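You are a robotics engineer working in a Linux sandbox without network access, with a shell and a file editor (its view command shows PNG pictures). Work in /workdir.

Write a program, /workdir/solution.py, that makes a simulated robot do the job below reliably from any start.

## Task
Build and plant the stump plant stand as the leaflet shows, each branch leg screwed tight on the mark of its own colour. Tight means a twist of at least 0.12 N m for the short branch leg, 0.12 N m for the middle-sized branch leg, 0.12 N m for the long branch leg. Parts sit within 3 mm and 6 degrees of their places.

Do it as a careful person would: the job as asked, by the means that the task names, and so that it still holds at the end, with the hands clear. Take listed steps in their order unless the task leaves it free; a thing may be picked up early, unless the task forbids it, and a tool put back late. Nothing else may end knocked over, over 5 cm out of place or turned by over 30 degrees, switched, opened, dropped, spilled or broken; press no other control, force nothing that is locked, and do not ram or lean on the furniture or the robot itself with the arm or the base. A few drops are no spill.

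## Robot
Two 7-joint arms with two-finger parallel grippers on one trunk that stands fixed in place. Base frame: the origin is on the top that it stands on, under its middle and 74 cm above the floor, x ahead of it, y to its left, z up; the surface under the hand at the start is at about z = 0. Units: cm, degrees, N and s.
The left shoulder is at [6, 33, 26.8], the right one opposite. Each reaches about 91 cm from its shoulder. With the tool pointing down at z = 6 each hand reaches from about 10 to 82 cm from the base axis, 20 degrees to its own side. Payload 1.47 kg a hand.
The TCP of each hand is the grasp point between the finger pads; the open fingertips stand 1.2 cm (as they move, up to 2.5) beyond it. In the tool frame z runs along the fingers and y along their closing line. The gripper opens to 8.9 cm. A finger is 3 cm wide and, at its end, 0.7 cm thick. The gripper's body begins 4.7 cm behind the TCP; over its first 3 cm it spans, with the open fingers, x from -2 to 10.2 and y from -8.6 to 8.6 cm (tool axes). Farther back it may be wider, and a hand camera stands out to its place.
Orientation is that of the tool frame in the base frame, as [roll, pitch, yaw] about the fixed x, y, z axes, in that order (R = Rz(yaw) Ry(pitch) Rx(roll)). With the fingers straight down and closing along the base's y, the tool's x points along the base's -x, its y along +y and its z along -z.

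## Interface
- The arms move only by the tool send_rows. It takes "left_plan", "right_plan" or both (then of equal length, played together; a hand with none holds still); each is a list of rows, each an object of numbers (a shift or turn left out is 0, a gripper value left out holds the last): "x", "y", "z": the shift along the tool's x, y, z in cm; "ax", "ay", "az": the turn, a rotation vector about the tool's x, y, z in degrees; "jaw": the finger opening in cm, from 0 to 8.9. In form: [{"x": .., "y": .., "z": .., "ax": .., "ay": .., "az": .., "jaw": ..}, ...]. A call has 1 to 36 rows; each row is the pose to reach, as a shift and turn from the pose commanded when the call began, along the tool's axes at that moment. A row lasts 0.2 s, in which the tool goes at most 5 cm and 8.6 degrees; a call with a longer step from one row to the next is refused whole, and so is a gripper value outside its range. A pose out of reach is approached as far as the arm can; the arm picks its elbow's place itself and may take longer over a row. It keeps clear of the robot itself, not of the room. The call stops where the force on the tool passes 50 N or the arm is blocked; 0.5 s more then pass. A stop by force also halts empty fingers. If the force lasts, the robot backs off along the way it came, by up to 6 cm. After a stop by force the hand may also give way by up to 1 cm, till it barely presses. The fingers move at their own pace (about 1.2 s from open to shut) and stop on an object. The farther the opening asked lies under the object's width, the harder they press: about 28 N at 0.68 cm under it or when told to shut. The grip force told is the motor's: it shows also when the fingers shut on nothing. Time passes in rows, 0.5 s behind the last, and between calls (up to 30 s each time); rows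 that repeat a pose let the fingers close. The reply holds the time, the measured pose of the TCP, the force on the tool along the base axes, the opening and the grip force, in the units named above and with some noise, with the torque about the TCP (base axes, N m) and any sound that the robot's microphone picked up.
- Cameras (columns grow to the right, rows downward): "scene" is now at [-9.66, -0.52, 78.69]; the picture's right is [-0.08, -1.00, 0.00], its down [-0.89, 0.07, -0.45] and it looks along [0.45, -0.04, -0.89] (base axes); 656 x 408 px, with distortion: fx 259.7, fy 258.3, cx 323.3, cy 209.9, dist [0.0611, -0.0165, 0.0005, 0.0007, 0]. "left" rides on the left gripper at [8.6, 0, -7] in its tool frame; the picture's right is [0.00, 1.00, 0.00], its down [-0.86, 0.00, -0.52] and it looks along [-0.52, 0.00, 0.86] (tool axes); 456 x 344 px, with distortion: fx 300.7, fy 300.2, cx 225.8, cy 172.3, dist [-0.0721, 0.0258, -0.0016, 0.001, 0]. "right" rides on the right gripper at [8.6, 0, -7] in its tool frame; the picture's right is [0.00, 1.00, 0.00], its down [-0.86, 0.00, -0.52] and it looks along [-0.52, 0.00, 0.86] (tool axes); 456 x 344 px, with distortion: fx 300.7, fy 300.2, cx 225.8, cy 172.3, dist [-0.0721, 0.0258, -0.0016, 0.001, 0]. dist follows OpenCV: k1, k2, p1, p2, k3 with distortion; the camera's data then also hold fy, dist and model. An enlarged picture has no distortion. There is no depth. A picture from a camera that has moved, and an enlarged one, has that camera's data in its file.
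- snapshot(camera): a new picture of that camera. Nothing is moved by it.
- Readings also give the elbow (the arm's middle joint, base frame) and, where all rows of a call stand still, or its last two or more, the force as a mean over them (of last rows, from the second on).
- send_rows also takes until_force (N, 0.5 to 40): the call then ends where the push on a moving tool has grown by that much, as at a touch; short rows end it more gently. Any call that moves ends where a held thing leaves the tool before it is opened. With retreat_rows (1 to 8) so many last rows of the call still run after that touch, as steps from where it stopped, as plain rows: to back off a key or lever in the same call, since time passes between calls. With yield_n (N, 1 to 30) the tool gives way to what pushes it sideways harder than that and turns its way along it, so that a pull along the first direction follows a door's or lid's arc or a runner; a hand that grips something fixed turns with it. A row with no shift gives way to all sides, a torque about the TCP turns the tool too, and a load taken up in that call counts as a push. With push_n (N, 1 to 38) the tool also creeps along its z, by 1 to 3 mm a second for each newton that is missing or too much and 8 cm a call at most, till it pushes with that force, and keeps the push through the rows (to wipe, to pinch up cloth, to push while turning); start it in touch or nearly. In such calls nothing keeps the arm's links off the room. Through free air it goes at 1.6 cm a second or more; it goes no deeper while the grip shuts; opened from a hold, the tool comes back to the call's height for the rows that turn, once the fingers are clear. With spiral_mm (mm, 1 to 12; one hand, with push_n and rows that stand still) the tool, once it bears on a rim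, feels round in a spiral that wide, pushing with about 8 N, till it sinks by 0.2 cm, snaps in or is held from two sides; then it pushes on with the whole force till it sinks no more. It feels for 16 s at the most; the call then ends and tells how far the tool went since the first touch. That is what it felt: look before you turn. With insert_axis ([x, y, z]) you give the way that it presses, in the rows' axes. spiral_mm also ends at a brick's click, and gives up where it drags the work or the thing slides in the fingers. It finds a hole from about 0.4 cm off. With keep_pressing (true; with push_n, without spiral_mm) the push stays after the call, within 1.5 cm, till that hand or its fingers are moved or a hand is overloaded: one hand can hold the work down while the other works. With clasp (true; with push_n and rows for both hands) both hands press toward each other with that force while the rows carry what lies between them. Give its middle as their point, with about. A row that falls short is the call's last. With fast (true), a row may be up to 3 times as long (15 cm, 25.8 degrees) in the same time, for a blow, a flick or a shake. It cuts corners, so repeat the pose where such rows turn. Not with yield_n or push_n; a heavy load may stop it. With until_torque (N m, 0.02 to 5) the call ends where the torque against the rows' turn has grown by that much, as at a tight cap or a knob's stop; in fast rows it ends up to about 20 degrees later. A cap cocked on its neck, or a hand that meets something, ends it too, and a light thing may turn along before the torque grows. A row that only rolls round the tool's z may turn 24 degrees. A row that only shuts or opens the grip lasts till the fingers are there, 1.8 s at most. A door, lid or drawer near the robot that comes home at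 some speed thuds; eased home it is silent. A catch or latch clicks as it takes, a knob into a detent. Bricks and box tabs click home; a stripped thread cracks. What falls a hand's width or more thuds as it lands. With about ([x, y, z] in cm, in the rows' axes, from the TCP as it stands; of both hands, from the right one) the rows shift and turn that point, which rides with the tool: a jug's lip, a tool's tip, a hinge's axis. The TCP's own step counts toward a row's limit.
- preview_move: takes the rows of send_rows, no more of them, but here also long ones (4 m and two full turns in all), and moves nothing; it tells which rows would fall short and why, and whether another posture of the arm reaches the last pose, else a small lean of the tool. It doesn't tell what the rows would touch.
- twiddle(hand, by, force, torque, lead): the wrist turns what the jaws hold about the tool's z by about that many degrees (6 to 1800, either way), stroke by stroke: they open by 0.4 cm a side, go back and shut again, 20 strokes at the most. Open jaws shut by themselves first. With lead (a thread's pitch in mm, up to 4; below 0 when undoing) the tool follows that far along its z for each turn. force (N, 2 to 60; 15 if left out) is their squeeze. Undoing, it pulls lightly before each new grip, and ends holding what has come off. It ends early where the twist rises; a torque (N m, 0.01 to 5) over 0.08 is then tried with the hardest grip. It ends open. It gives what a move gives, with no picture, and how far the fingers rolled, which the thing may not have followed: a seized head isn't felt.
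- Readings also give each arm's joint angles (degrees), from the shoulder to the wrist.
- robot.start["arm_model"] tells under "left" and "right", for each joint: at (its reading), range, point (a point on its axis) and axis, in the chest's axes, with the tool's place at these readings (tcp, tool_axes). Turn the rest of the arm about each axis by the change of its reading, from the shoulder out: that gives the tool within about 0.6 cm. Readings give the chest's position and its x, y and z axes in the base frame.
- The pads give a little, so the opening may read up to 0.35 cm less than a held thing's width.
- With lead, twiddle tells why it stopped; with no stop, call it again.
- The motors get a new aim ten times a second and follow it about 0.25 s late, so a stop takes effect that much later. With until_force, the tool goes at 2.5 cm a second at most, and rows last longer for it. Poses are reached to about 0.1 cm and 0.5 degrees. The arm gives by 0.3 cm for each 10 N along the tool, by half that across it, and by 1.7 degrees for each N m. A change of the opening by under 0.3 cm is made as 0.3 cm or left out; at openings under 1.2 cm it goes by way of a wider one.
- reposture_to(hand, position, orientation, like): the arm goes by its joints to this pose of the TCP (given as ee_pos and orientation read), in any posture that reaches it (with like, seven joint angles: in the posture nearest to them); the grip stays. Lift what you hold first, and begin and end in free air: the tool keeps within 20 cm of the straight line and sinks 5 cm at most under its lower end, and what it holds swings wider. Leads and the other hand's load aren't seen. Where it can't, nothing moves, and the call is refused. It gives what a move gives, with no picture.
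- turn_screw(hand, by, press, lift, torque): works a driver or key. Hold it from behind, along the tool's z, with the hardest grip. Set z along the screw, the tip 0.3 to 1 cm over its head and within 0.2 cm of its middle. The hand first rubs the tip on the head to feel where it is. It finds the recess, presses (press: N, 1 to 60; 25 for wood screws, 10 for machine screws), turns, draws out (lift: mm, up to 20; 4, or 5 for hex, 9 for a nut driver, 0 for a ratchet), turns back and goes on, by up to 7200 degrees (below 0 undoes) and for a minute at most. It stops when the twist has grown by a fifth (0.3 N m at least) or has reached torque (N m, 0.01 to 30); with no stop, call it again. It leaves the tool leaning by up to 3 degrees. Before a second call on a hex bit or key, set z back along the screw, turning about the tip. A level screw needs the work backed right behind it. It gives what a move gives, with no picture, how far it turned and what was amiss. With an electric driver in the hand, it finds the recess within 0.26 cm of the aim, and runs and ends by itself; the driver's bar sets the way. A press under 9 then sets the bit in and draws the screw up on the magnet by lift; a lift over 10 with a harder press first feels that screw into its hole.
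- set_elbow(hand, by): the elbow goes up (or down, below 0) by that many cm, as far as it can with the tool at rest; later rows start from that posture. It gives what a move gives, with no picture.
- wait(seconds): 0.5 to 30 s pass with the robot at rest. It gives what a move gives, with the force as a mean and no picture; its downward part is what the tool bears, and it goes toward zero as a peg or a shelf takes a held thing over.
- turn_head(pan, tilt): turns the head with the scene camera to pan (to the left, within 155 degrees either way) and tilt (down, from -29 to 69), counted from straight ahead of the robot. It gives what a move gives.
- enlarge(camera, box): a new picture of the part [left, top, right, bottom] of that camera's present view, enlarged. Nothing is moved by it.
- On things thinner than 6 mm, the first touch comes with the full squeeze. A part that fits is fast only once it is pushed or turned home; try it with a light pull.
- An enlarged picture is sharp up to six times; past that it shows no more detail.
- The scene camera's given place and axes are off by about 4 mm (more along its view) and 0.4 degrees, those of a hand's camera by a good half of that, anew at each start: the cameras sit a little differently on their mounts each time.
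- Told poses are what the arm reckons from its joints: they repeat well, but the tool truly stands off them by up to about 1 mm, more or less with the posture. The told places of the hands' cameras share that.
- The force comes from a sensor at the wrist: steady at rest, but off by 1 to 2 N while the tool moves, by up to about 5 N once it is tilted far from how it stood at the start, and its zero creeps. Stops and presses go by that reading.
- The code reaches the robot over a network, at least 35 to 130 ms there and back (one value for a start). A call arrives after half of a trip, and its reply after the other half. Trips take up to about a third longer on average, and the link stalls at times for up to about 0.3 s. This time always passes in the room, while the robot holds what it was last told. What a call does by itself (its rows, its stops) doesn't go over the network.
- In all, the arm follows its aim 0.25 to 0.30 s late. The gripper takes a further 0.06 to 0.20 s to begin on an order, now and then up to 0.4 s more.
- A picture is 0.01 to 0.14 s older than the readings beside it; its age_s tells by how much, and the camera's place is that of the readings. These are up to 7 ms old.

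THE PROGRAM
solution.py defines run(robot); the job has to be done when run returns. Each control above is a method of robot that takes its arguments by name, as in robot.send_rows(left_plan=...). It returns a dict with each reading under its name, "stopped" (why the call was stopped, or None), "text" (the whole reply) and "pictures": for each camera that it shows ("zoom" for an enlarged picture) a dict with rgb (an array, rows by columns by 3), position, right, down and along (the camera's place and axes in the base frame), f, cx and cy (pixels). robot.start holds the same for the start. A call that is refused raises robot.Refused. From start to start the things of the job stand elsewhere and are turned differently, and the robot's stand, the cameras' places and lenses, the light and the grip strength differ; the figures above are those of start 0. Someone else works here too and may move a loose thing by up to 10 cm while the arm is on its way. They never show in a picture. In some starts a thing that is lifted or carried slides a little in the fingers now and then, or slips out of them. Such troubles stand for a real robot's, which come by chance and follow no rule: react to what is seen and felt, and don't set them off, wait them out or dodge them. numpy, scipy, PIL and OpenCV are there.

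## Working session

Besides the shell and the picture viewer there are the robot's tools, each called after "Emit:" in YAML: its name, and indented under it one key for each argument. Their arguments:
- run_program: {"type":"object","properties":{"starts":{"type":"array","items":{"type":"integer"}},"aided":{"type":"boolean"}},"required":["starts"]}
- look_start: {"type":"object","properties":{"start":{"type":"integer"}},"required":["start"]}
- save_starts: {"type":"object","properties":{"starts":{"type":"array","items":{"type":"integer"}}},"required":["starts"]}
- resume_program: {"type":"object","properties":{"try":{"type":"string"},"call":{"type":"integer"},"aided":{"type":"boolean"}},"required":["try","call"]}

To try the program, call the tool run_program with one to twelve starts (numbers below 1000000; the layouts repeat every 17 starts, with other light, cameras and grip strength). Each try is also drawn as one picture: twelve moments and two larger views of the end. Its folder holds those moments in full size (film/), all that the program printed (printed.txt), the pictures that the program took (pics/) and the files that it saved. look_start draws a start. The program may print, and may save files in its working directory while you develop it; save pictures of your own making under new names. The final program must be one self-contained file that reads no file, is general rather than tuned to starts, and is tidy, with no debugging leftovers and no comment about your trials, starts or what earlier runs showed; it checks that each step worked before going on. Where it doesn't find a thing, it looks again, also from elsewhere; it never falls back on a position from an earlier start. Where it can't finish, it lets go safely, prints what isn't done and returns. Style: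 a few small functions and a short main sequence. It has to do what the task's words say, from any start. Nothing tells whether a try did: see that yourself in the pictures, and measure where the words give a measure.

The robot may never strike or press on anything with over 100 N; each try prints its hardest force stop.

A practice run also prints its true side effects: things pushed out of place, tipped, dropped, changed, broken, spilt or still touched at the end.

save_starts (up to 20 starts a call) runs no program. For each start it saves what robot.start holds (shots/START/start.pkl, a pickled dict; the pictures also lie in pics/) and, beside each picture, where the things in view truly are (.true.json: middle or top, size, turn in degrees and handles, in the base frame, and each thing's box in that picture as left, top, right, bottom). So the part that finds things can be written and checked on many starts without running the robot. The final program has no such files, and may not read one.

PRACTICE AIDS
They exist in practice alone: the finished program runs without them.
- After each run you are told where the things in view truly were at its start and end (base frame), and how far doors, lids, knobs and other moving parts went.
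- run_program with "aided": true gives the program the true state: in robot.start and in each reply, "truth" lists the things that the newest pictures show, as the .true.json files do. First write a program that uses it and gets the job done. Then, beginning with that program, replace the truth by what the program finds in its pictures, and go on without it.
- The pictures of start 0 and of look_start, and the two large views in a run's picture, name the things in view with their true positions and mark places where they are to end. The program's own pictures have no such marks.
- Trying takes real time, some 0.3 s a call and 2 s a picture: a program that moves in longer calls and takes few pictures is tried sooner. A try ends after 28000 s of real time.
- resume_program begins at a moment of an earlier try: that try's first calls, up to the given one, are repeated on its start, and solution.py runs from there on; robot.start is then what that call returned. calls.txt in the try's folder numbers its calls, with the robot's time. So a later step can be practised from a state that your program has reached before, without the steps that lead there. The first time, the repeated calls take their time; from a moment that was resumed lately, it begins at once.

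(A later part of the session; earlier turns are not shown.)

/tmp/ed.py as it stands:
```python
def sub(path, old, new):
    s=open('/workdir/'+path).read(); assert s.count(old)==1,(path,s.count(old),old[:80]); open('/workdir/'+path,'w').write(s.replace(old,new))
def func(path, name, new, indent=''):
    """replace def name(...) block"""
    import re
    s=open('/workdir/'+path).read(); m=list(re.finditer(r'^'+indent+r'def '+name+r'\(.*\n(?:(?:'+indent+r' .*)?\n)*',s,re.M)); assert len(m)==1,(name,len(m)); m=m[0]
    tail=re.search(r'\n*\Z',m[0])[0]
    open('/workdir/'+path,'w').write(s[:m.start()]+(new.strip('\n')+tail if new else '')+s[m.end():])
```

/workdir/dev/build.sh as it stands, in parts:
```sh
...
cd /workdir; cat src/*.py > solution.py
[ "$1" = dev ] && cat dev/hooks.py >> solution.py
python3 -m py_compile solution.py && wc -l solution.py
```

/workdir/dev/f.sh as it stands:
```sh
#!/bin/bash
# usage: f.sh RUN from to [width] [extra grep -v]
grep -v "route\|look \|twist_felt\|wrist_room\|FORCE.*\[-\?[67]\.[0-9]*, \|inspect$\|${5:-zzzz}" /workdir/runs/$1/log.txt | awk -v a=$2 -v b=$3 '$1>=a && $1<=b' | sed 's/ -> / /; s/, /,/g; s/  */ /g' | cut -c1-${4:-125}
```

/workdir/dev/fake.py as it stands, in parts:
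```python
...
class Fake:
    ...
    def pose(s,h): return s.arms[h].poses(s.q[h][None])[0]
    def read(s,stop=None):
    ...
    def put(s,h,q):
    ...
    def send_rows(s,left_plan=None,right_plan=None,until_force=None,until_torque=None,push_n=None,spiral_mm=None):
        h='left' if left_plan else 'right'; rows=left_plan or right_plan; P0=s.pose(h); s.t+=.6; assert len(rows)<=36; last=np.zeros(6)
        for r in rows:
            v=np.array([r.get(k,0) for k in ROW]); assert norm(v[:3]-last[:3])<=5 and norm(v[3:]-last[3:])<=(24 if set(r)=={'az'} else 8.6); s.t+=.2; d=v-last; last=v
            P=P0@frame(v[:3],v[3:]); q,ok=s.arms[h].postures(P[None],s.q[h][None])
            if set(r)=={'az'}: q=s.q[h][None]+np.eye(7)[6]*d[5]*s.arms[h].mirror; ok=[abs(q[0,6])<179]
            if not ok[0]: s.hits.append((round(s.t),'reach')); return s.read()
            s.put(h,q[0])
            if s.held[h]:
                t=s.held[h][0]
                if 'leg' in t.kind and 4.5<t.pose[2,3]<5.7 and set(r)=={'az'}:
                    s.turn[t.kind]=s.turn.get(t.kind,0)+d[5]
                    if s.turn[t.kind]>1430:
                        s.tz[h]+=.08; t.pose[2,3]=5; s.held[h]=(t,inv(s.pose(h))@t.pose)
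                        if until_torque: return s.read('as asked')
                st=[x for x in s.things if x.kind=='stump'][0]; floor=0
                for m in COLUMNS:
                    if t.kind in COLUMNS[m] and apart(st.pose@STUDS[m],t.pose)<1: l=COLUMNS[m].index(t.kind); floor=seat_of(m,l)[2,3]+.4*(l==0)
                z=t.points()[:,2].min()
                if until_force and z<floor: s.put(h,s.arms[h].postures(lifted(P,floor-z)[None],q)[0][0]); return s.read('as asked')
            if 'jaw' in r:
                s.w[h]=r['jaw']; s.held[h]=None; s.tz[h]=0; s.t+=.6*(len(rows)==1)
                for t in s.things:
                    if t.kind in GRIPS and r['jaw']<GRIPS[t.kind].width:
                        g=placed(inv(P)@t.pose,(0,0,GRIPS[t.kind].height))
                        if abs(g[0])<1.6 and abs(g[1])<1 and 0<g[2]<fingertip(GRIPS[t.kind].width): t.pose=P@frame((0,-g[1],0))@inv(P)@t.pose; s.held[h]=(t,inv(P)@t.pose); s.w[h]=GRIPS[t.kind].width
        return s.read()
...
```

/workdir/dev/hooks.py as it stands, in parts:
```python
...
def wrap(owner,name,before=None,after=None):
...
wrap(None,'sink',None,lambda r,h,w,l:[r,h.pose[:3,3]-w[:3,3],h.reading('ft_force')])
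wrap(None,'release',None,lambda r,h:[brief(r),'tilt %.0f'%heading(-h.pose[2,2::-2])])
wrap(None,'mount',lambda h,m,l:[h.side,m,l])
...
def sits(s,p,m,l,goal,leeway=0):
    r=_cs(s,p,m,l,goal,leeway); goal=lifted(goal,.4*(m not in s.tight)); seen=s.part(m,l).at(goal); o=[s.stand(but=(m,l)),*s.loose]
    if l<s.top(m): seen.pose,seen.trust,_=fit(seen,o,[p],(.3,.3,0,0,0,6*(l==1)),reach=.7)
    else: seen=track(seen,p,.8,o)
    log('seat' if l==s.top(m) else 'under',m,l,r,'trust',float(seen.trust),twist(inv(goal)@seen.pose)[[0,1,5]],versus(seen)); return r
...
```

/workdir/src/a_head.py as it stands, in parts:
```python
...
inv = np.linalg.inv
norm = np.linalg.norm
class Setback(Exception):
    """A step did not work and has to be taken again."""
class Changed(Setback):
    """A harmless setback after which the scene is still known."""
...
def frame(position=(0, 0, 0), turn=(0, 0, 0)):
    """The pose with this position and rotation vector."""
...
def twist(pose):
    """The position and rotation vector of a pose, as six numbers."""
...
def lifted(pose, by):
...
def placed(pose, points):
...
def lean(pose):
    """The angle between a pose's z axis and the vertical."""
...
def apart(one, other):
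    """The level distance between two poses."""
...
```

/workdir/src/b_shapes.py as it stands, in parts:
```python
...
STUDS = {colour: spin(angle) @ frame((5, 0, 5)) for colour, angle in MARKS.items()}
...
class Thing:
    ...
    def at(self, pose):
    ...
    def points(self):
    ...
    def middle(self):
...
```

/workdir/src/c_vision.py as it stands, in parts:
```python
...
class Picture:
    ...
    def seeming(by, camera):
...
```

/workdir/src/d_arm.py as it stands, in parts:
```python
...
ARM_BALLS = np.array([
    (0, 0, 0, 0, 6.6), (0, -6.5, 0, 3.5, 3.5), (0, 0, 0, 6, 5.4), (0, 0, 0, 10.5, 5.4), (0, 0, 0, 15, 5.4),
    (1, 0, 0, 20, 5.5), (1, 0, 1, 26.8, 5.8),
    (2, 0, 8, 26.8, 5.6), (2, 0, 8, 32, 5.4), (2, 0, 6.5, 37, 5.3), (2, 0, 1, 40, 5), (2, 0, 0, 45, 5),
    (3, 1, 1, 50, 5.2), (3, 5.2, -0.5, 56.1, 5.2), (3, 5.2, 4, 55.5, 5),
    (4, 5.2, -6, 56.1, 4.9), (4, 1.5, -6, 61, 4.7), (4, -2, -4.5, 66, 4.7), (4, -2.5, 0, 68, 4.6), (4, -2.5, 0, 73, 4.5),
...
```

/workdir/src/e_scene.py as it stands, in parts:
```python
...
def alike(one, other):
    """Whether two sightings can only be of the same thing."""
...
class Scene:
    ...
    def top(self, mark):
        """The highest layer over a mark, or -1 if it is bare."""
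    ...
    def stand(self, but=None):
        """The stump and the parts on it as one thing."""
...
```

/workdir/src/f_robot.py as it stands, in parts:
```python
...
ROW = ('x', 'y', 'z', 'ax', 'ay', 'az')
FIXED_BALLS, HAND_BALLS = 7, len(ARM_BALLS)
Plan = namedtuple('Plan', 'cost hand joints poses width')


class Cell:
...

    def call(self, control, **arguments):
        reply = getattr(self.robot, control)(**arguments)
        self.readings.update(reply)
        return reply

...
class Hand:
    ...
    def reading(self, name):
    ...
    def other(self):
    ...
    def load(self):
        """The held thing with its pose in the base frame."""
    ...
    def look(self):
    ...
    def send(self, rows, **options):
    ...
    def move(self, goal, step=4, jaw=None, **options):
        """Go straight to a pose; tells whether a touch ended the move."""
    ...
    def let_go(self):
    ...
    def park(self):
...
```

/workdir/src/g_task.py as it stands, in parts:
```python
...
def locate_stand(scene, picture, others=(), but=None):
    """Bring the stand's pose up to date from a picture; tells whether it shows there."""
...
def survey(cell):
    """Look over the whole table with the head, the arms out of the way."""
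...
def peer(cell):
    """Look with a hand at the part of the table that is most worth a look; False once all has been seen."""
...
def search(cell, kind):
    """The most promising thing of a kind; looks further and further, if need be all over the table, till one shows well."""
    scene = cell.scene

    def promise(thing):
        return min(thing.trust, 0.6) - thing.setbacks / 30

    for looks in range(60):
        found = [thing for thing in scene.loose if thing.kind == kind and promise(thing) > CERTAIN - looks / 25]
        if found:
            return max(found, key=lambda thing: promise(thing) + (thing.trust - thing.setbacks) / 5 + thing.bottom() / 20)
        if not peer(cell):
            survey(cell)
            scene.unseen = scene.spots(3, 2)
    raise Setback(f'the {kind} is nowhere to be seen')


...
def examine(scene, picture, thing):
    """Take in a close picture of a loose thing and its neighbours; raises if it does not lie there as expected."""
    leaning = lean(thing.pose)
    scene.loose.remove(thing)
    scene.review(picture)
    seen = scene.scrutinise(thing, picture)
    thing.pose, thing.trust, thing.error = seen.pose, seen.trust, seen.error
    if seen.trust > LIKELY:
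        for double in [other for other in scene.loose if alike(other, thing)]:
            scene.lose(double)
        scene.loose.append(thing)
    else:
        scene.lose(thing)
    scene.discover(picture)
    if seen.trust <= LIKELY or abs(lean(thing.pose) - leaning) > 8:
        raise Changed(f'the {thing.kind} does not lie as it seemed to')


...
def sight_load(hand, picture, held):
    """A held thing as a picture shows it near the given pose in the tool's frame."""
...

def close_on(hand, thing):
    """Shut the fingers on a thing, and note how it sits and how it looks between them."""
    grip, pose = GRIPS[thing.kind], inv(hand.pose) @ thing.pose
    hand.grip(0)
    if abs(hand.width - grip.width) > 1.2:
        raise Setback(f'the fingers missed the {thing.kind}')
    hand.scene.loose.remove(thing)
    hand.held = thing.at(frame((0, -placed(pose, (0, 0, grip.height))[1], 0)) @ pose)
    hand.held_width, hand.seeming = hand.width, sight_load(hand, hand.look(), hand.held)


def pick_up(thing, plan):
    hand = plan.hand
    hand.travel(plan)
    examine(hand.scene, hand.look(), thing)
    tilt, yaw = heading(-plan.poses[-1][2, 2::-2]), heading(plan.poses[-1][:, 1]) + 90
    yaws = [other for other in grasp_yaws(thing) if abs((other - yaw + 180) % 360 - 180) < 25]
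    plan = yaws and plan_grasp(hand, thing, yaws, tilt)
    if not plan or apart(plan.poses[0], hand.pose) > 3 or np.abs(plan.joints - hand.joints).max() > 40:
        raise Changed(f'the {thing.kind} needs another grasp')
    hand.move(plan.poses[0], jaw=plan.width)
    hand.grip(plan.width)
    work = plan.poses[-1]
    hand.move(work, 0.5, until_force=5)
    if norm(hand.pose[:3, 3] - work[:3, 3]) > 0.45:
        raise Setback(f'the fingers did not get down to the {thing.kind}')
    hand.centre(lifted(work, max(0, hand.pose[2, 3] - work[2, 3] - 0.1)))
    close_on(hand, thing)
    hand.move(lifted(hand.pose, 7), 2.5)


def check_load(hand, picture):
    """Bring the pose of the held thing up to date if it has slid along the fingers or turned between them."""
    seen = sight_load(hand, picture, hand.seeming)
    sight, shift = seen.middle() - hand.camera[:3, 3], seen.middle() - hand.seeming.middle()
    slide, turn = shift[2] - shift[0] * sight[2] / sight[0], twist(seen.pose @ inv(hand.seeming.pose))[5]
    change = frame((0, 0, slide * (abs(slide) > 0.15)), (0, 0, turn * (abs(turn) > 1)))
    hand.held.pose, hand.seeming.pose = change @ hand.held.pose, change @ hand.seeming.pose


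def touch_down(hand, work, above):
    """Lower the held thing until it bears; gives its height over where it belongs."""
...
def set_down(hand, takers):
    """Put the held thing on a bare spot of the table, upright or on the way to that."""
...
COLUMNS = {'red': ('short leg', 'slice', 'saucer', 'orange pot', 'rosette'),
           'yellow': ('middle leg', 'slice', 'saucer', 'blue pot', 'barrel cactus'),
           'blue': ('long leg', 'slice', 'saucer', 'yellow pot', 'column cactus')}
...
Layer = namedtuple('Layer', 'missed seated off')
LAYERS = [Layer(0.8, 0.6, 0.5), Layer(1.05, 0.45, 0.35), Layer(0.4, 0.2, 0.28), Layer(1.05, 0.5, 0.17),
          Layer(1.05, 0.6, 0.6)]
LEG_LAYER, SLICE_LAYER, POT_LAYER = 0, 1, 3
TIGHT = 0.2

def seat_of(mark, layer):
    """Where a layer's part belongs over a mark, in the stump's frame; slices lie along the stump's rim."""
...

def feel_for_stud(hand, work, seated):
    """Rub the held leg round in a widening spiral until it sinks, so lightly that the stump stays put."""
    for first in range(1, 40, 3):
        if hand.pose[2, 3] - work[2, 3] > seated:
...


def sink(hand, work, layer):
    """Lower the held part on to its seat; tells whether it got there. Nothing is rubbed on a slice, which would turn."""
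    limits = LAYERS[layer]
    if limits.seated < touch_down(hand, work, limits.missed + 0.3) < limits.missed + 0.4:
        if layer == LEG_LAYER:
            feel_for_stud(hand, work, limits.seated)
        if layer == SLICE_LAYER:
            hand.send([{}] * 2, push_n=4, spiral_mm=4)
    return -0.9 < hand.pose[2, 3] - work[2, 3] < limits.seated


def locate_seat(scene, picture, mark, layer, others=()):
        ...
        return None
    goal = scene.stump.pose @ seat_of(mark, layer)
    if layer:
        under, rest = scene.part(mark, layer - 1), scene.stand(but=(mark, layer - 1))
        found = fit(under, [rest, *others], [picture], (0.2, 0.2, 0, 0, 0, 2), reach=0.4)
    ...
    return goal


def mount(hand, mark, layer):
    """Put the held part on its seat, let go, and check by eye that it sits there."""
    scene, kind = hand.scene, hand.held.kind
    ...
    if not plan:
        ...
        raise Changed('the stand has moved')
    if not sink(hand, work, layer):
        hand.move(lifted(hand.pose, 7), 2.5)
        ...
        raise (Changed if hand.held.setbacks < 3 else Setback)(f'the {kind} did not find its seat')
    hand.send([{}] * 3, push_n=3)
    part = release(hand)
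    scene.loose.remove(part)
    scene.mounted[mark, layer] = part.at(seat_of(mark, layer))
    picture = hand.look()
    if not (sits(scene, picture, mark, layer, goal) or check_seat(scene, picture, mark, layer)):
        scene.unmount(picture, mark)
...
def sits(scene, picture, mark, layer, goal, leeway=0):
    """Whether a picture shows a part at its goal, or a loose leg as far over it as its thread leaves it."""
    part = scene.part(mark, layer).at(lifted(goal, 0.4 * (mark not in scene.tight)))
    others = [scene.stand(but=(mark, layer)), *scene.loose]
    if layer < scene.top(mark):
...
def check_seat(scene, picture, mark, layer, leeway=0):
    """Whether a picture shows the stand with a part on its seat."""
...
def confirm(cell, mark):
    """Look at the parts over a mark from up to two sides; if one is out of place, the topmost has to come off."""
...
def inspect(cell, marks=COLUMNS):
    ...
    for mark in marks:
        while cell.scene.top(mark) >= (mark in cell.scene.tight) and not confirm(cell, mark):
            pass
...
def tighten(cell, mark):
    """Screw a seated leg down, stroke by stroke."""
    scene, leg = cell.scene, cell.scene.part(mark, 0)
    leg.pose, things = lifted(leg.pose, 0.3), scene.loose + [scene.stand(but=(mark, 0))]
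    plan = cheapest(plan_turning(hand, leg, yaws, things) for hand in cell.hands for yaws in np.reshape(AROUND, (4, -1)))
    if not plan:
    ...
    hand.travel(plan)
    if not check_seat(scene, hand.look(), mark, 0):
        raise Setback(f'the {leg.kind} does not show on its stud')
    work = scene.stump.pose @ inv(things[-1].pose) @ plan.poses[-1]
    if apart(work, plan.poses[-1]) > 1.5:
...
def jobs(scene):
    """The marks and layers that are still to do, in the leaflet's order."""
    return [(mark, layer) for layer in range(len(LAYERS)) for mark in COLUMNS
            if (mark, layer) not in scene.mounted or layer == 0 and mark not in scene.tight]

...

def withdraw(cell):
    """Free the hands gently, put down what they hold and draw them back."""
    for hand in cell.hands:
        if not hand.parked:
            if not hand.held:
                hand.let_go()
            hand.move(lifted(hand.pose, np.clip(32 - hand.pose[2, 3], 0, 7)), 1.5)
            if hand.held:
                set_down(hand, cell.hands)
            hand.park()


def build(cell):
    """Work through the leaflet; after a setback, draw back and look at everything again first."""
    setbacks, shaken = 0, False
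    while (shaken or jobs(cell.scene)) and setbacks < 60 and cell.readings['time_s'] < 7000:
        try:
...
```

```bash
cd /workdir && cp -r src /tmp/src_029 && cat > /tmp/e30.py <<'E'
exec(open('/tmp/ed.py').read())
G='src/g_task.py'
sub(G,'''    leaning = lean(thing.pose)
    scene.loose.remove(thing)
''','''    leaning = lean(thing.pose)
    scene.loose = [other for other in scene.loose if not (alike(other, thing) and apart(other.pose, thing.pose) < 2)]
''')
sub(G,'''    close_on(hand, thing)
    hand.move(lifted(hand.pose, 7), 2.5)
''','''    close_on(hand, thing)
    lift_off(hand)
''')
sub(G,'''def pick_up(thing, plan):''','''def caught(hand):
    """Whether the held leg resists a pull that is too light to lift the stump."""
    return hand.move(lifted(hand.pose, 0.6), 0.06, until_force=3)


def lift_off(hand, by=7):
    """Raise the held thing, unless it is a leg whose thread has caught on a stud: that one is let go of."""
    scene, thing = hand.scene, hand.load()
    for mark, stud in STUDS.items():
        if 'leg' in thing.kind and norm((scene.stump.pose @ stud - thing.pose)[:3, 3]) < 1.5 and caught(hand):
            release(hand, (mark, LEG_LAYER) if thing.kind in COLUMNS[mark] else None)
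            raise Changed(f'the {thing.kind} has already caught on a stud')
    hand.move(lifted(hand.pose, by), 2.5)


def pick_up(thing, plan):''')
func(G,'check_load','''
def check_load(hand, picture):
    """Bring the pose of the held thing up to date if it has slid down or back, or turned between the fingers."""
    seen = sight_load(hand, picture, hand.seeming)
    sight, shift = seen.middle() - hand.camera[:3, 3], seen.middle() - hand.seeming.middle()
    slide, turn = shift[2] - shift[0] * sight[2] / sight[0], twist(seen.pose @ inv(hand.seeming.pose))[5]
    way = np.array([0, 0, 1] if slide > 0 else [-sight[0] / sight[2], 0, 0])
    change = frame(way * slide * (abs(slide) > 0.2), (0, 0, turn * (abs(turn) > 1)))
    hand.held.pose, hand.seeming.pose = change @ hand.held.pose, change @ hand.seeming.pose
''')
func(G,'release','''
def release(hand, place=None):
    """Open the fingers and draw them up and away; gives the thing, now loose or mounted on a mark and layer."""
    thing = hand.load()
    thing.trust, thing.error = 0.6, 0.3
    hand.let_go()
    if place:
        hand.scene.mounted[place] = thing.at(seat_of(*place))
    else:
        hand.scene.loose.append(thing)
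    hand.move(lifted(hand.pose, 7), 2.5)
    return thing
''')
sub(G,'''LAYERS = [Layer(0.8, 0.6, 0.5), Layer(1.05, 0.45, 0.35), Layer(0.4, 0.2, 0.28), Layer(1.05, 0.5, 0.17),
          Layer(1.05, 0.6, 0.6)]
LEG_LAYER, SLICE_LAYER, POT_LAYER = 0, 1, 3
''','''LEG_LAYER, SLICE_LAYER, SAUCER_LAYER, POT_LAYER, PLANT_LAYER = range(5)
LAYERS = {LEG_LAYER: Layer(0.8, 0.6, 0.5), SLICE_LAYER: Layer(1.05, 0.45, 0.35), SAUCER_LAYER: Layer(0.4, 0.2, 0.28),
          POT_LAYER: Layer(1.05, 0.5, 0.17), PLANT_LAYER: Layer(1.05, 0.6, 0.6)}
''')
func(G,'feel_for_stud','''
def feel_for_stud(hand, work):
    """Rub the held leg round in a widening spiral until it sinks or sticks, so lightly that the stump stays put."""
    sunk = hand.pose[2, 3] - 0.2
    for first in range(1, 40, 3):
        turn = np.arange(first, first + 3) ** 0.5 * 3.4
        spiral = np.c_[np.cos(turn), np.sin(turn), 0 * turn] * turn[:, None] / 55
        hand.send([{'x': x, 'y': y} for x, y, _ in placed(inv(hand.pose) @ work, spiral).tolist()], push_n=3)
        if hand.pose[2, 3] < sunk or norm(hand.reading('ft_force')[:2]) > 5:
            return


def bear_down(hand):
    hand.send([{}] * 3, push_n=3)


def thread_on(hand, work):
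    """Set the held leg on its stud; tells whether its thread has caught."""
    limits = LAYERS[LEG_LAYER]
    height = touch_down(hand, work, limits.missed + 0.3)
    if height < limits.seated:
        bear_down(hand)
        if caught(hand):
            return True
        height = touch_down(hand, work, hand.pose[2, 3] - work[2, 3])
    if 0 < height < limits.missed + 0.4:
        feel_for_stud(hand, work)
        bear_down(hand)
    return caught(hand)
''')
func(G,'sink','''
def sink(hand, work, layer):
    """Lower the held part on to its seat; tells whether it got there. Nothing is rubbed on a slice: it would turn."""
    limits = LAYERS[layer]
    if limits.seated < touch_down(hand, work, limits.missed + 0.3) < limits.missed + 0.4 and layer == SLICE_LAYER:
        hand.send([{}] * 2, push_n=4, spiral_mm=4)
    seated = -0.9 < hand.pose[2, 3] - work[2, 3] < limits.seated
    if seated:
        bear_down(hand)
    return seated
''')
sub(G,'''    """Put the held part on its seat, let go, and check by eye that it sits there."""''','''    """Put the held part on its seat and let go; a leg is checked by a pull, the other parts by eye."""''')
sub(G,'''    if not sink(hand, work, layer):''','''    if not (thread_on(hand, work) if layer == LEG_LAYER else sink(hand, work, layer)):''')
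sub(G,'''    hand.send([{}] * 3, push_n=3)
    part = release(hand)
    scene.loose.remove(part)
    scene.mounted[mark, layer] = part.at(seat_of(mark, layer))
    picture = hand.look()
''','''    release(hand, (mark, layer))
    if layer == LEG_LAYER:
        return
    picture = hand.look()
''')
sub(G,'''    """Whether a picture shows a part at its goal, or a loose leg as far over it as its thread leaves it."""
    part = scene.part(mark, layer).at(lifted(goal, 0.4 * (mark not in scene.tight)))
''','''    """Whether a picture shows a part at its goal."""
    part = scene.part(mark, layer).at(goal)
''')
sub(G,'''    if layer:
        under, rest''','''    if layer > LEG_LAYER:
        under, rest''')
sub(G,'''        while cell.scene.top(mark) >= (mark in cell.scene.tight) and not confirm(cell, mark):''','''        while cell.scene.top(mark) > LEG_LAYER and not confirm(cell, mark):''')
sub(G,'''    scene, leg = cell.scene, cell.scene.part(mark, 0)
    leg.pose, things = lifted(leg.pose, 0.3), scene.loose + [scene.stand(but=(mark, 0))]
''','''    scene, leg = cell.scene, cell.scene.part(mark, LEG_LAYER)
    leg.pose, things = lifted(leg.pose, 0.3), scene.loose + [scene.stand(but=(mark, LEG_LAYER))]
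''')
sub(G,'''    if not check_seat(scene, hand.look(), mark, 0):
        raise Setback(f'the {leg.kind} does not show on its stud')
''','''    if not locate_stand(scene, hand.look(), [leg], but=(mark, LEG_LAYER)):
        raise Setback('the stand is not where it was')
''')
sub(G,'''    return [(mark, layer) for layer in range(len(LAYERS)) for mark in COLUMNS
            if (mark, layer) not in scene.mounted or layer == 0 and mark not in scene.tight]''','''    return [(mark, layer) for layer in LAYERS for mark in COLUMNS
            if (mark, layer) not in scene.mounted or layer == LEG_LAYER and mark not in scene.tight]''')
func(G,'withdraw','''
def withdraw(cell):
    """Free the hands gently, put down what they hold and draw them back."""
    for hand in cell.hands:
        if not hand.parked:
            rise = np.clip(32 - hand.pose[2, 3], 0, 7)
            if hand.held:
                lift_off(hand, rise)
                set_down(hand, cell.hands)
            else:
                hand.let_go()
                hand.move(lifted(hand.pose, rise), 1.5)
            hand.park()
''')
sub(G,'''    while (shaken or jobs(cell.scene)) and setbacks < 60 and cell.readings['time_s'] < 7000:''','''    while (shaken or jobs(cell.scene)) and setbacks < 60 and not cell.out_of_time():''')
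sub(G,'''        if not peer(cell):
            survey(cell)
''','''        if cell.out_of_time():
            break
        if not peer(cell):
            survey(cell)
''')
F='src/f_robot.py'
sub(F,'''    def call(self, control''','''    def out_of_time(self):
        return self.readings['time_s'] > PATIENCE

    def call(self, control''')
sub(F,'''FIXED_BALLS, HAND_BALLS = 7, len(ARM_BALLS)
''','''FIXED_BALLS, HAND_BALLS = 7, len(ARM_BALLS)
PATIENCE = 3300
''')
H='dev/hooks.py'
sub(H,"wrap(None,'release',None,lambda r,h:[","wrap(None,'caught',None,lambda r,h:[r,h.pose[2,3],h.reading('ft_force')])\nwrap(None,'feel_for_stud',None,lambda r,h,w:[h.pose[:3,3]-w[:3,3],h.reading('ft_force')])\nwrap(None,'bear_down',None,lambda r,h:[h.pose[2,3],h.reading('ft_force')])\nwrap(None,'thread_on',None,lambda r,h,w:[r,h.pose[:3,3]-w[:3,3],h.reading('ft_force')])\nwrap(None,'release',None,lambda r,h,p=None:[")
sub(H,"goal=lifted(goal,.4*(m not in s.tight)); ","")
sub('dev/fake.py',"                z=t.points()[:,2].min()\n","                z=t.points()[:,2].min()\n                if until_force and 'leg' in t.kind and floor and v[2]<0 and z<floor+.1: return s.read('as asked')\n")
E
python3 /tmp/e30.py && dev/build.sh dev && (OMP_NUM_THREADS=1 timeout 500 python3 dev/fake.py 2 > /tmp/f2.txt 2>&1 & OMP_NUM_THREADS=1 timeout 500 python3 dev/fake.py 10 > /tmp/f10.txt 2>&1; wait; cat /tmp/f2.txt /tmp/f10.txt; grep "caught\|thread_on\|feel_for" /tmp/fake/2/log.txt)
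```

```text
2073 solution.py
== 2
844 The stand is built and planted.
real 139 cpu 138
hits []
== 10
861 The stand is built and planted.
real 101 cpu 101
hits []
  96.6   caught -> True 8.96 [0.0, 0.0, 0.0]
  96.6  thread_on -> True [-0.0, 0.0, 0.46] [0.0, 0.0, 0.0]
 266.2   caught -> True 10.56 [0.0, 0.0, 0.0]
 266.2  thread_on -> True [-0.0, -0.0, 0.46] [0.0, 0.0, 0.0]
 364.6   caught -> True 12.96 [0.0, 0.0, 0.0]
 364.6  thread_on -> True [-0.0, 0.0, 0.46] [0.0, 0.0, 0.0]
```

```bash
cd /workdir && python3 - <<'E'
exec(open('/tmp/ed.py').read())
sub('src/g_task.py',"    if 0 < height < limits.missed + 0.4:","    if height < limits.missed + 0.4:")
E
dev/build.sh dev && cat >> solution.py <<'E'
_jobs=jobs
def jobs(scene): return [j for j in _jobs(scene) if j==('red',0) or j==('yellow',0) and j not in scene.mounted]
PATIENCE=480
E
```

```text
2073 solution.py
```

Emit:
run_program:
  starts: [57,58,59,55,50,46]

```text
start 57: the program ran to its end; ended at 387 s after 239 calls; force stops 0; side effects: none; picture: runs/030_start57/film.png
truly, at the start (base frame, cm): stump foot middle [26.0, -36.2, 2.9], turned -89.0 degrees; log slice middle [16.9, -17.6, 1.0], turned 71.0 degrees; pot saucer middle [53.9, -62.2, 0.8], turned -51.0 degrees; orange thumb pot middle [37.1, -60.0, 2.1], turned -134.0 degrees; rosette succulent middle [44.6, -49.1, 2.9], turned 119.0 degrees; log slice middle [21.2, 1.3, 1.0], turned 67.0 degrees; pot saucer middle [22.6, -62.8, 0.8], turned -89.0 degrees; blue thumb pot middle [16.7, -54.1, 2.1], turned 3.0 degrees; barrel cactus middle [41.0, -40.5, 3.2], turned 78.0 degrees; log slice middle [36.0, -13.4, 1.0], turned -84.0 degrees; pot saucer middle [32.7, -70.6, 0.8], turned 90.0 degrees; yellow thumb pot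 middle [5.8, -51.0, 2.1], turned 73.0 degrees; column cactus middle [45.7, -30.7, 4.0], turned -96.0 degrees; short branch leg middle [27.4, -16.5, 1.1], turned 84.0 degrees; middle-sized branch leg middle [39.2, -4.9, 1.1], turned -166.0 degrees; long branch leg middle [46.9, -6.7, 5.9], turned -89.0 degrees
truly, at the end (base frame, cm): stump foot middle [26.0, -36.0, 2.9], turned -89.0 degrees; log slice middle [16.9, -17.6, 1.0], turned 71.0 degrees; pot saucer middle [53.9, -62.2, 0.8], turned -51.0 degrees; orange thumb pot middle [37.1, -60.0, 2.1], turned -134.0 degrees; rosette succulent middle [44.6, -49.1, 2.9], turned 119.0 degrees; log slice middle [21.2, 1.3, 1.0], turned 67.0 degrees; barrel cactus middle [41.0, -40.5, 3.2], turned 78.0 degrees; log slice middle [36.0, -13.4, 1.0], turned -84.0 degrees; pot saucer middle [32.7, -70.6, 0.8], turned 90.0 degrees; yellow thumb pot middle [5.8, -51.0, 2.1], turned 73.0 degrees; column cactus middle [45.7, -30.7, 4.0], turned -96.0 degrees; short branch leg middle [21.0, -36.1, 7.1], turned 17.0 degrees; middle-sized branch leg middle [28.5, -40.4, 8.8], turned 38.0 degrees; long branch leg middle [46.9, -6.7, 5.9], turned -89.0 degrees
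387 The stand is built and planted.
real 634 cpu 64

start 58: the program ran to its end; ended at 317 s after 190 calls; force stops 0; side effects: none; picture: runs/030_start58/film.png
truly, at the start (base frame, cm): stump foot middle [27.9, -21.1, 2.9], turned -132.0 degrees; log slice middle [18.0, -5.8, 1.0], turned -25.0 degrees; pot saucer middle [41.3, -48.6, 0.8], turned -2.0 degrees; orange thumb pot middle [67.1, -16.5, 2.1], turned -158.0 degrees; rosette succulent middle [74.9, -22.3, 2.9], turned 1.0 degrees; log slice middle [16.3, 10.0, 1.0], turned 140.0 degrees; pot saucer middle [62.9, -34.1, 0.8], turned -113.0 degrees; blue thumb pot middle [34.5, -39.0, 2.1], turned -30.0 degrees; barrel cactus middle [49.0, -17.0, 3.2], turned 148.0 degrees; log slice middle [8.7, -16.0, 1.0], turned -56.0 degrees; pot saucer middle [44.3, -34.2, 0.8], turned -94.0 degrees; yellow thumb pot middle [56.7, -27.1, 2.1], turned 89.0 degrees; column cactus middle [53.3, -37.8, 4.0], turned -113.0 degrees; short branch leg middle [41.0, -11.1, 1.1], turned 71.0 degrees; middle-sized branch leg middle [36.9, -0.5, 1.1], turned 163.0 degrees; long branch leg middle [23.1, 16.6, 5.9], turned -44.0 degrees
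truly, at the end (base frame, cm): stump foot middle [27.8, -21.2, 2.9], turned -132.0 degrees; log slice middle [18.0, -5.8, 1.0], turned -25.0 degrees; pot saucer middle [41.3, -48.6, 0.8], turned -2.0 degrees; orange thumb pot middle [67.1, -16.5, 2.1], turned -158.0 degrees; rosette succulent middle [74.9, -22.3, 2.9], turned 1.0 degrees; log slice middle [16.3, 10.0, 1.0], turned 140.0 degrees; pot saucer middle [62.9, -34.1, 0.8], turned -113.0 degrees; blue thumb pot middle [34.5, -39.0, 2.1], turned -30.0 degrees; barrel cactus middle [49.0, -17.0, 3.2], turned 148.0 degrees; log slice middle [8.7, -16.0, 1.0], turned -56.0 degrees; pot saucer middle [44.3, -34.2, 0.8], turned -94.0 degrees; yellow thumb pot middle [56.7, -27.1, 2.1], turned 89.0 degrees; column cactus middle [53.3, -37.8, 4.0], turned -113.0 degrees; short branch leg middle [24.1, -17.8, 7.1], turned 139.0 degrees; middle-sized branch leg middle [26.8, -26.1, 8.8], turned 113.0 degrees; long branch leg middle [23.1, 16.6, 5.9], turned -44.0 degrees
317 The stand is built and planted.
real 517 cpu 49

start 59: the program ran to its end; ended at 318 s after 194 calls; force stops 0; side effects: none; picture: runs/030_start59/film.png
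truly, at the start (base frame, cm): stump foot middle [38.1, 3.7, 2.9], turned -176.0 degrees; log slice middle [58.1, 4.5, 1.0], turned -148.0 degrees; pot saucer middle [4.3, 15.9, 0.8], turned 178.0 degrees; orange thumb pot middle [16.6, 14.6, 2.1], turned 85.0 degrees; rosette succulent middle [39.0, -10.8, 2.9], turned -91.0 degrees; log slice middle [74.7, 1.8, 1.0], turned -70.0 degrees; pot saucer middle [3.7, -18.8, 0.8], turned 96.0 degrees; blue thumb pot middle [18.7, -3.6, 2.1], turned 141.0 degrees; barrel cactus middle [32.4, -12.4, 3.2], turned -68.0 degrees; log slice middle [71.3, -22.5, 1.0], turned 150.0 degrees; pot saucer middle [11.9, -12.7, 0.8], turned 94.0 degrees; yellow thumb pot middle [10.1, 6.3, 2.1], turned -12.0 degrees; column cactus middle [10.9, -22.4, 4.0], turned -90.0 degrees; short branch leg middle [56.7, -11.9, 1.1], turned 169.0 degrees; middle-sized branch leg middle [21.4, -18.7, 1.1], turned 81.0 degrees; long branch leg middle [61.0, -17.1, 5.9], turned -177.0 degrees
truly, at the end (base frame, cm): stump foot middle [38.0, 3.8, 2.9], turned -175.0 degrees; log slice middle [58.1, 4.5, 1.0], turned -148.0 degrees; pot saucer middle [4.3, 15.9, 0.8], turned 178.0 degrees; orange thumb pot middle [16.6, 14.6, 2.1], turned 85.0 degrees; rosette succulent middle [39.0, -10.8, 2.9], turned -91.0 degrees; log slice middle [74.7, 1.8, 1.0], turned -70.0 degrees; pot saucer middle [3.7, -18.8, 0.8], turned 96.0 degrees; blue thumb pot middle [18.7, -3.6, 2.1], turned 141.0 degrees; barrel cactus middle [32.4, -12.4, 3.2], turned -68.0 degrees; log slice middle [71.3, -22.5, 1.0], turned 150.0 degrees; pot saucer middle [11.9, -12.7, 0.8], turned 94.0 degrees; yellow thumb pot middle [10.1, 6.3, 2.1], turned -12.0 degrees; column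 cactus middle [10.9, -22.4, 4.0], turned -90.0 degrees; short branch leg middle [37.5, 8.7, 7.1], turned 155.0 degrees; middle-sized branch leg middle [33.9, 0.9, 8.8], turned -26.0 degrees; long branch leg middle [61.0, -17.1, 5.9], turned -177.0 degrees
318 The stand is built and planted.
real 485 cpu 59

start 55: the program ran to its end; ended at 369 s after 215 calls; force stops 0; side effects: none; picture: runs/030_start55/film.png
truly, at the start (base frame, cm): stump foot middle [44.4, -1.5, 2.9], turned 0.0 degrees; log slice middle [27.7, -1.4, 1.0], turned 27.0 degrees; pot saucer middle [50.0, -15.2, 0.8], turned 12.0 degrees; orange thumb pot middle [78.2, 6.1, 2.1], turned -8.0 degrees; rosette succulent middle [57.8, 11.8, 2.9], turned -173.0 degrees; log slice middle [11.3, -9.0, 1.0], turned -43.0 degrees; pot saucer middle [71.6, -6.2, 0.8], turned -18.0 degrees; blue thumb pot middle [64.9, 16.1, 2.1], turned -30.0 degrees; barrel cactus middle [74.7, 25.6, 3.2], turned -18.0 degrees; log slice middle [8.7, 20.1, 1.0], turned -95.0 degrees; pot saucer middle [80.0, -10.5, 0.8], turned -23.0 degrees; yellow thumb pot middle [59.1, -2.5, 2.1], turned -2.0 degrees; column cactus middle [65.7, 7.0, 4.0], turned -171.0 degrees; short branch leg middle [15.6, 10.9, 1.1], turned 120.0 degrees; middle-sized branch leg middle [43.5, 10.3, 1.1], turned -45.0 degrees; long branch leg middle [23.8, 14.3, 5.9], turned -4.0 degrees
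truly, at the end (base frame, cm): stump foot middle [44.4, -1.5, 2.9], turned 0.0 degrees; log slice middle [27.7, -1.4, 1.0], turned 27.0 degrees; pot saucer middle [50.0, -15.2, 0.8], turned 12.0 degrees; orange thumb pot middle [78.2, 6.1, 2.1], turned -8.0 degrees; rosette succulent middle [57.8, 11.8, 2.9], turned -173.0 degrees; log slice middle [11.3, -9.0, 1.0], turned -43.0 degrees; pot saucer middle [71.6, -6.2, 0.8], turned -18.0 degrees; blue thumb pot middle [64.9, 16.1, 2.1], turned -30.0 degrees; barrel cactus middle [74.7, 25.6, 3.2], turned -18.0 degrees; log slice middle [8.7, 20.1, 1.0], turned -95.0 degrees; pot saucer middle [80.0, -10.5, 0.8], turned -23.0 degrees; yellow thumb pot middle [59.1, -2.5, 2.1], turned -2.0 degrees; column cactus middle [65.7, 7.0, 4.0], turned -171.0 degrees; short branch leg middle [44.4, -6.5, 7.1], turned 69.0 degrees; middle-sized branch leg middle [48.7, 1.0, 8.8], turned -174.0 degrees; long branch leg middle [23.8, 14.3, 5.9], turned -4.0 degrees
368 The stand is built and planted.
real 602 cpu 74

start 50: the program ran to its end; ended at 496 s after 277 calls; force stops 0; side effects: none; picture: runs/030_start50/film.png
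truly, at the start (base frame, cm): stump foot middle [28.0, -29.6, 2.9], turned -51.0 degrees; log slice middle [10.1, -21.6, 1.0], turned -82.0 degrees; pot saucer middle [48.5, -17.6, 0.8], turned 30.0 degrees; orange thumb pot middle [62.5, -40.5, 2.1], turned -166.0 degrees; rosette succulent middle [48.5, -31.0, 2.9], turned 84.0 degrees; log slice middle [7.2, -8.7, 1.0], turned 50.0 degrees; pot saucer middle [70.5, -34.4, 0.8], turned -178.0 degrees; blue thumb pot middle [67.7, -23.9, 2.1], turned 110.0 degrees; barrel cactus middle [30.9, -50.3, 3.2], turned -133.0 degrees; log slice middle [36.5, -11.9, 1.0], turned -68.0 degrees; pot saucer middle [42.5, -52.2, 0.8], turned 93.0 degrees; yellow thumb pot middle [41.9, -21.8, 2.1], turned 126.0 degrees; column cactus middle [41.9, -41.1, 4.0], turned -8.0 degrees; short branch leg middle [20.6, 12.0, 1.1], turned 112.0 degrees; middle-sized branch leg middle [10.3, 7.8, 1.1], turned 103.0 degrees; long branch leg middle [16.3, 1.4, 5.9], turned -24.0 degrees
truly, at the end (base frame, cm): stump foot middle [27.9, -29.6, 2.9], turned -52.0 degrees; log slice middle [10.1, -21.6, 1.0], turned -82.0 degrees; pot saucer middle [48.5, -17.6, 0.8], turned 30.0 degrees; orange thumb pot middle [62.5, -40.5, 2.1], turned -166.0 degrees; rosette succulent middle [48.5, -31.0, 2.9], turned 84.0 degrees; log slice middle [7.2, -8.7, 1.0], turned 50.0 degrees; pot saucer middle [70.5, -34.4, 0.8], turned -178.0 degrees; blue thumb pot middle [67.7, -23.9, 2.1], turned 110.0 degrees; barrel cactus middle [30.9, -50.3, 3.2], turned -133.0 degrees; log slice middle [36.5, -11.9, 1.0], turned -68.0 degrees; pot saucer middle [42.5, -52.2, 0.8], turned 93.0 degrees; yellow thumb pot middle [41.9, -21.8, 2.1], turned 126.0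 degrees; column cactus middle [41.9, -41.1, 4.0], turned -8.0 degrees; short branch leg middle [24.0, -32.7, 7.1], turned -36.0 degrees; middle-sized branch leg middle [2.6, 6.8, 1.1], turned -151.0 degrees; long branch leg middle [22.6, 15.3, 4.7], turned 37.0 degrees
295 Setback: the middle leg slipped out of the fingers.
328 Setback: no hand can get at the middle leg.
421 Setback: no hand can get at the middle leg.
483 Setback: the middle leg is nowhere to be seen.
496 Not done: the middle leg over the yellow mark.
real 888 cpu 140

start 46: the program ran to its end; ended at 388 s after 217 calls; force stops 0; side effects: none; picture: runs/030_start46/film.png
truly, at the start (base frame, cm): stump foot middle [43.8, 4.7, 2.9], turned 90.0 degrees; log slice middle [30.6, -12.3, 1.0], turned 93.0 degrees; pot saucer middle [75.4, -21.1, 0.8], turned -56.0 degrees; orange thumb pot middle [82.6, 7.5, 2.1], turned -173.0 degrees; rosette succulent middle [56.5, 11.1, 2.9], turned 6.0 degrees; log slice middle [18.9, -8.5, 1.0], turned -126.0 degrees; pot saucer middle [72.2, 24.3, 0.8], turned -114.0 degrees; blue thumb pot middle [73.1, -1.2, 2.1], turned 32.0 degrees; barrel cactus middle [69.2, 7.1, 3.2], turned -4.0 degrees; log slice middle [7.1, 20.3, 1.0], turned -103.0 degrees; pot saucer middle [55.1, -18.7, 0.8], turned -135.0 degrees; yellow thumb pot middle [68.4, 14.0, 2.1], turned -85.0 degrees; column cactus middle [52.0, -10.8, 4.0], turned 33.0 degrees; short branch leg middle [45.7, 19.4, 1.1], turned 114.0 degrees; middle-sized branch leg middle [9.7, 12.6, 1.1], turned 148.0 degrees; long branch leg middle [18.3, 17.1, 5.9], turned -18.0 degrees
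truly, at the end (base frame, cm): stump foot middle [43.8, 4.7, 2.9], turned 90.0 degrees; log slice middle [30.6, -12.3, 1.0], turned 93.0 degrees; pot saucer middle [75.4, -21.1, 0.8], turned -56.0 degrees; orange thumb pot middle [82.6, 7.5, 2.1], turned -173.0 degrees; rosette succulent middle [56.5, 11.1, 2.9], turned 6.0 degrees; log slice middle [18.9, -8.5, 1.0], turned -126.0 degrees; pot saucer middle [72.2, 24.3, 0.8], turned -114.0 degrees; blue thumb pot middle [73.1, -1.2, 2.1], turned 32.0 degrees; barrel cactus middle [69.2, 7.1, 3.2], turned -4.0 degrees; log slice middle [7.1, 20.3, 1.0], turned -103.0 degrees; pot saucer middle [55.1, -18.7, 0.8], turned -135.0 degrees; yellow thumb pot middle [68.4, 14.0, 2.1], turned -85.0 degrees; column cactus middle [52.0, -10.8, 4.0], turned 33.0 degrees; short branch leg middle [48.8, 4.8, 7.1], turned -34.0 degrees; middle-sized branch leg middle [41.3, 9.1, 8.8], turned -13.0 degrees; long branch leg middle [18.3, 17.1, 5.9], turned -18.0 degrees
388 The stand is built and planted.
real 660 cpu 84
```

```bash
cd /workdir; for s in 57 58 59 55 50 46; do echo == $s; grep "caught\|thread_on\|feel_for\|bear_down\|touch_down" runs/030_start$s/log.txt | grep -v "touch_down -> -\?0\.[01]" | sed 's/ -> / /; s/, /,/g; s/  */ /g' | cut -c1-90; done
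```

```text
== 57
 172.7 touch_down 0.87 off [-0.04,0.01] [0.2,0.5,0.6]
 175.1 feel_for_stud [-0.14,0.03,0.47] [-1.0,-4.1,1.2]
 176.3 bear_down 8.97 [-2.4,-3.0,3.9]
 177.7 caught True 8.97 [0.3,-0.7,0.1]
 177.7 thread_on True [-0.13,0.02,0.47] [0.3,-0.7,0.1]
 371.2 touch_down 0.89 off [0.05,-0.04] [0.4,-0.1,0.5]
 373.6 feel_for_stud [-0.0,-0.01,0.48] [-0.9,-6.9,1.8]
 374.8 bear_down 10.48 [-1.0,-7.5,3.9]
 376.1 caught True 10.48 [0.1,-5.6,-0.4]
 376.1 thread_on True [0.01,-0.0,0.49] [0.1,-5.6,-0.4]
== 58
 134.0 touch_down 0.41 off [-0.03,0.06] [0.3,0.3,0.4]
 135.2 bear_down 8.94 [-2.4,-2.0,6.3]
 136.9 caught True 8.94 [-0.1,0.1,0.5]
 136.9 thread_on True [-0.03,0.06,0.41] [-0.1,0.1,0.5]
 304.2 touch_down 0.42 off [-0.02,-0.05] [-0.2,-0.1,0.8]
 305.4 bear_down 10.52 [-1.5,-0.4,3.1]
 307.0 caught True 10.52 [0.0,0.0,0.4]
 307.0 thread_on True [-0.02,-0.05,0.42] [0.0,0.0,0.4]
== 59
 144.9 touch_down 0.43 off [0.01,-0.03] [-0.5,0.1,0.4]
 146.1 bear_down 8.98 [-2.3,1.3,5.2]
 148.1 caught True 8.98 [-0.3,0.0,0.1]
 148.1 thread_on True [0.01,-0.03,0.43] [-0.3,0.0,0.1]
 304.5 touch_down 0.8 off [-0.03,-0.07] [0.1,-0.2,0.4]
 305.8 feel_for_stud [0.07,0.04,0.55] [-1.2,1.8,-0.7]
 307.0 bear_down 10.49 [-3.8,4.6,3.5]
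 308.9 caught True 10.49 [-0.9,1.1,-0.3]
 308.9 thread_on True [0.07,0.04,0.41] [-0.9,1.1,-0.3]
== 55
 199.9 touch_down 0.41 off [-0.05,-0.02] [0.0,-2.3,-0.4]
 201.1 bear_down 8.89 [-1.3,-1.5,3.3]
 202.8 caught True 8.89 [-0.3,-1.2,0.4]
 202.8 thread_on True [-0.05,-0.02,0.41] [-0.3,-1.2,0.4]
 356.9 touch_down 0.4 off [-0.02,0.03] [-1.2,0.9,0.5]
 358.1 bear_down 10.5 [-2.1,1.5,3.8]
 360.3 caught True 10.5 [-0.2,0.1,-0.6]
 360.3 thread_on True [-0.02,0.03,0.4] [-0.2,0.1,-0.6]
== 50
 151.9 touch_down 0.82 off [0.01,-0.01] [0.1,-0.8,0.3]
 154.3 feel_for_stud [-0.11,-0.06,0.47] [0.6,-4.0,3.9]
 155.6 bear_down 9.08 [0.3,-3.9,3.0]
 157.0 caught True 9.09 [1.0,-3.5,0.3]
 157.0 thread_on True [-0.11,-0.05,0.48] [1.0,-3.5,0.3]
== 46
 192.9 touch_down 0.76 off [0.01,0.04] [0.0,-0.3,0.2]
 194.1 feel_for_stud [-0.12,-0.1,0.51] [0.3,0.1,-0.4]
 195.3 bear_down 8.91 [-1.9,-1.7,3.4]
 197.4 caught True 8.91 [0.0,0.0,-0.6]
 197.4 thread_on True [-0.11,-0.1,0.35] [0.0,0.0,-0.6]
 375.8 touch_down 0.41 off [-0.03,-0.08] [-1.0,-2.7,-0.3]
 377.0 bear_down 10.56 [-4.8,-1.4,2.9]
 378.6 caught True 10.56 [-1.2,-0.7,-0.1]
 378.6 thread_on True [-0.03,-0.09,0.41] [-1.2,-0.7,-0.1]
```

```bash
cd /workdir && dev/f.sh 030_start50 0 20 400 | grep survey; dev/f.sh 030_start50 270 500 200 | grep -v "^[0-9. ]*survey"
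```

```text
 17.1 survey strip 0.71 [22,-1] | slice 0.81 [37,-12] | slice 0.79 [7,-9] | slice 0.74 [10,-22] | orange pot 0.66 [63,-41] | blue pot 0.81 [68,-24] | yellow pot 0.94 [42,-22] | rosette 0.63 [49,-31] | barrel 0.66 [31,-51] | column 0.59 [42,-42] | long leg 0.55 [16,1] z1.2 | short leg 0.76 [21,12] L90 | middle leg 0.82 [10,8] L90 | saucer 0.78 [43,-53] | saucer 0.85 [49,-18] | saucer 0.80 [71,-35] 
 279.0 scrutinise middle leg 0.73 [10,8] L90 
 293.8 close_on seeming [0.16,0.03,-0.15] [0.8,-0.0] 
 295.4 STOP call 176 send_rows stopped in row 3 (right hand): the held thing left the tool; the commanded pose is now the measured one
 295.4 lose middle leg 0.00 [10,8] L90 z7.0 act
 295.4 ## Setback: the middle leg slipped out of the fingers.
 305.7 follow_leaflet [53.12,-0.4,-46.58]
 305.7 locate_stand True [28.11,-30.01,-51.74] 
 305.7 admit middle leg 0.60 [3,7] L90 
 328.7 propped middle leg 0.70 [3,7] L90 => middle leg 0.68 [3,7] L91
 328.7 scrutinise middle leg 0.70 [3,7] L90 
 328.7 shove middle leg 0.70 [3,7] L90
 328.7 ## Setback: no hand can get at the middle leg.
 341.9 follow_leaflet [53.12,-0.4,-46.58]
 341.9 locate_stand True [28.11,-30.01,-51.79] 
 353.5 admit long leg 0.61 [16,1] 
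 353.5 peer missing []
 353.5 pick_up long leg 0.61 [16,1] right cost 5.6 tilt 20 w 3.7
 367.0 scrutinise long leg 0.56 [16,2] z1.2 
 387.5 close_on seeming [-0.08,-0.01,0.23] [-0.36,0.0] 
 389.0 pick_up w 2.24
 392.6 load moved [0.12,0.04,-0.17] [-1.45,-0.0] w 2.2 
 399.9 touch_down -0.03 off [-0.0,0.0] [0.4,-0.1,0.2]
 402.5 release long leg 0.60 [23,15] tilt 20
 410.3 peer missing []
 415.2 peer missing []
 421.3 peer missing []
 421.3 shove middle leg 0.70 [3,7] L90
 421.3 ## Setback: no hand can get at the middle leg.
 431.5 follow_leaflet [53.12,-0.4,-46.58]
 431.5 locate_stand True [28.11,-30.01,-51.81] 
 444.9 peer missing []
 453.4 peer missing []
 460.4 peer missing []
 468.2 peer missing []
 475.5 peer missing []
 483.7 peer missing []
 483.7 ## Setback: the middle leg is nowhere to be seen.
 496.3 ## Not done: the middle leg over the yellow mark.
```

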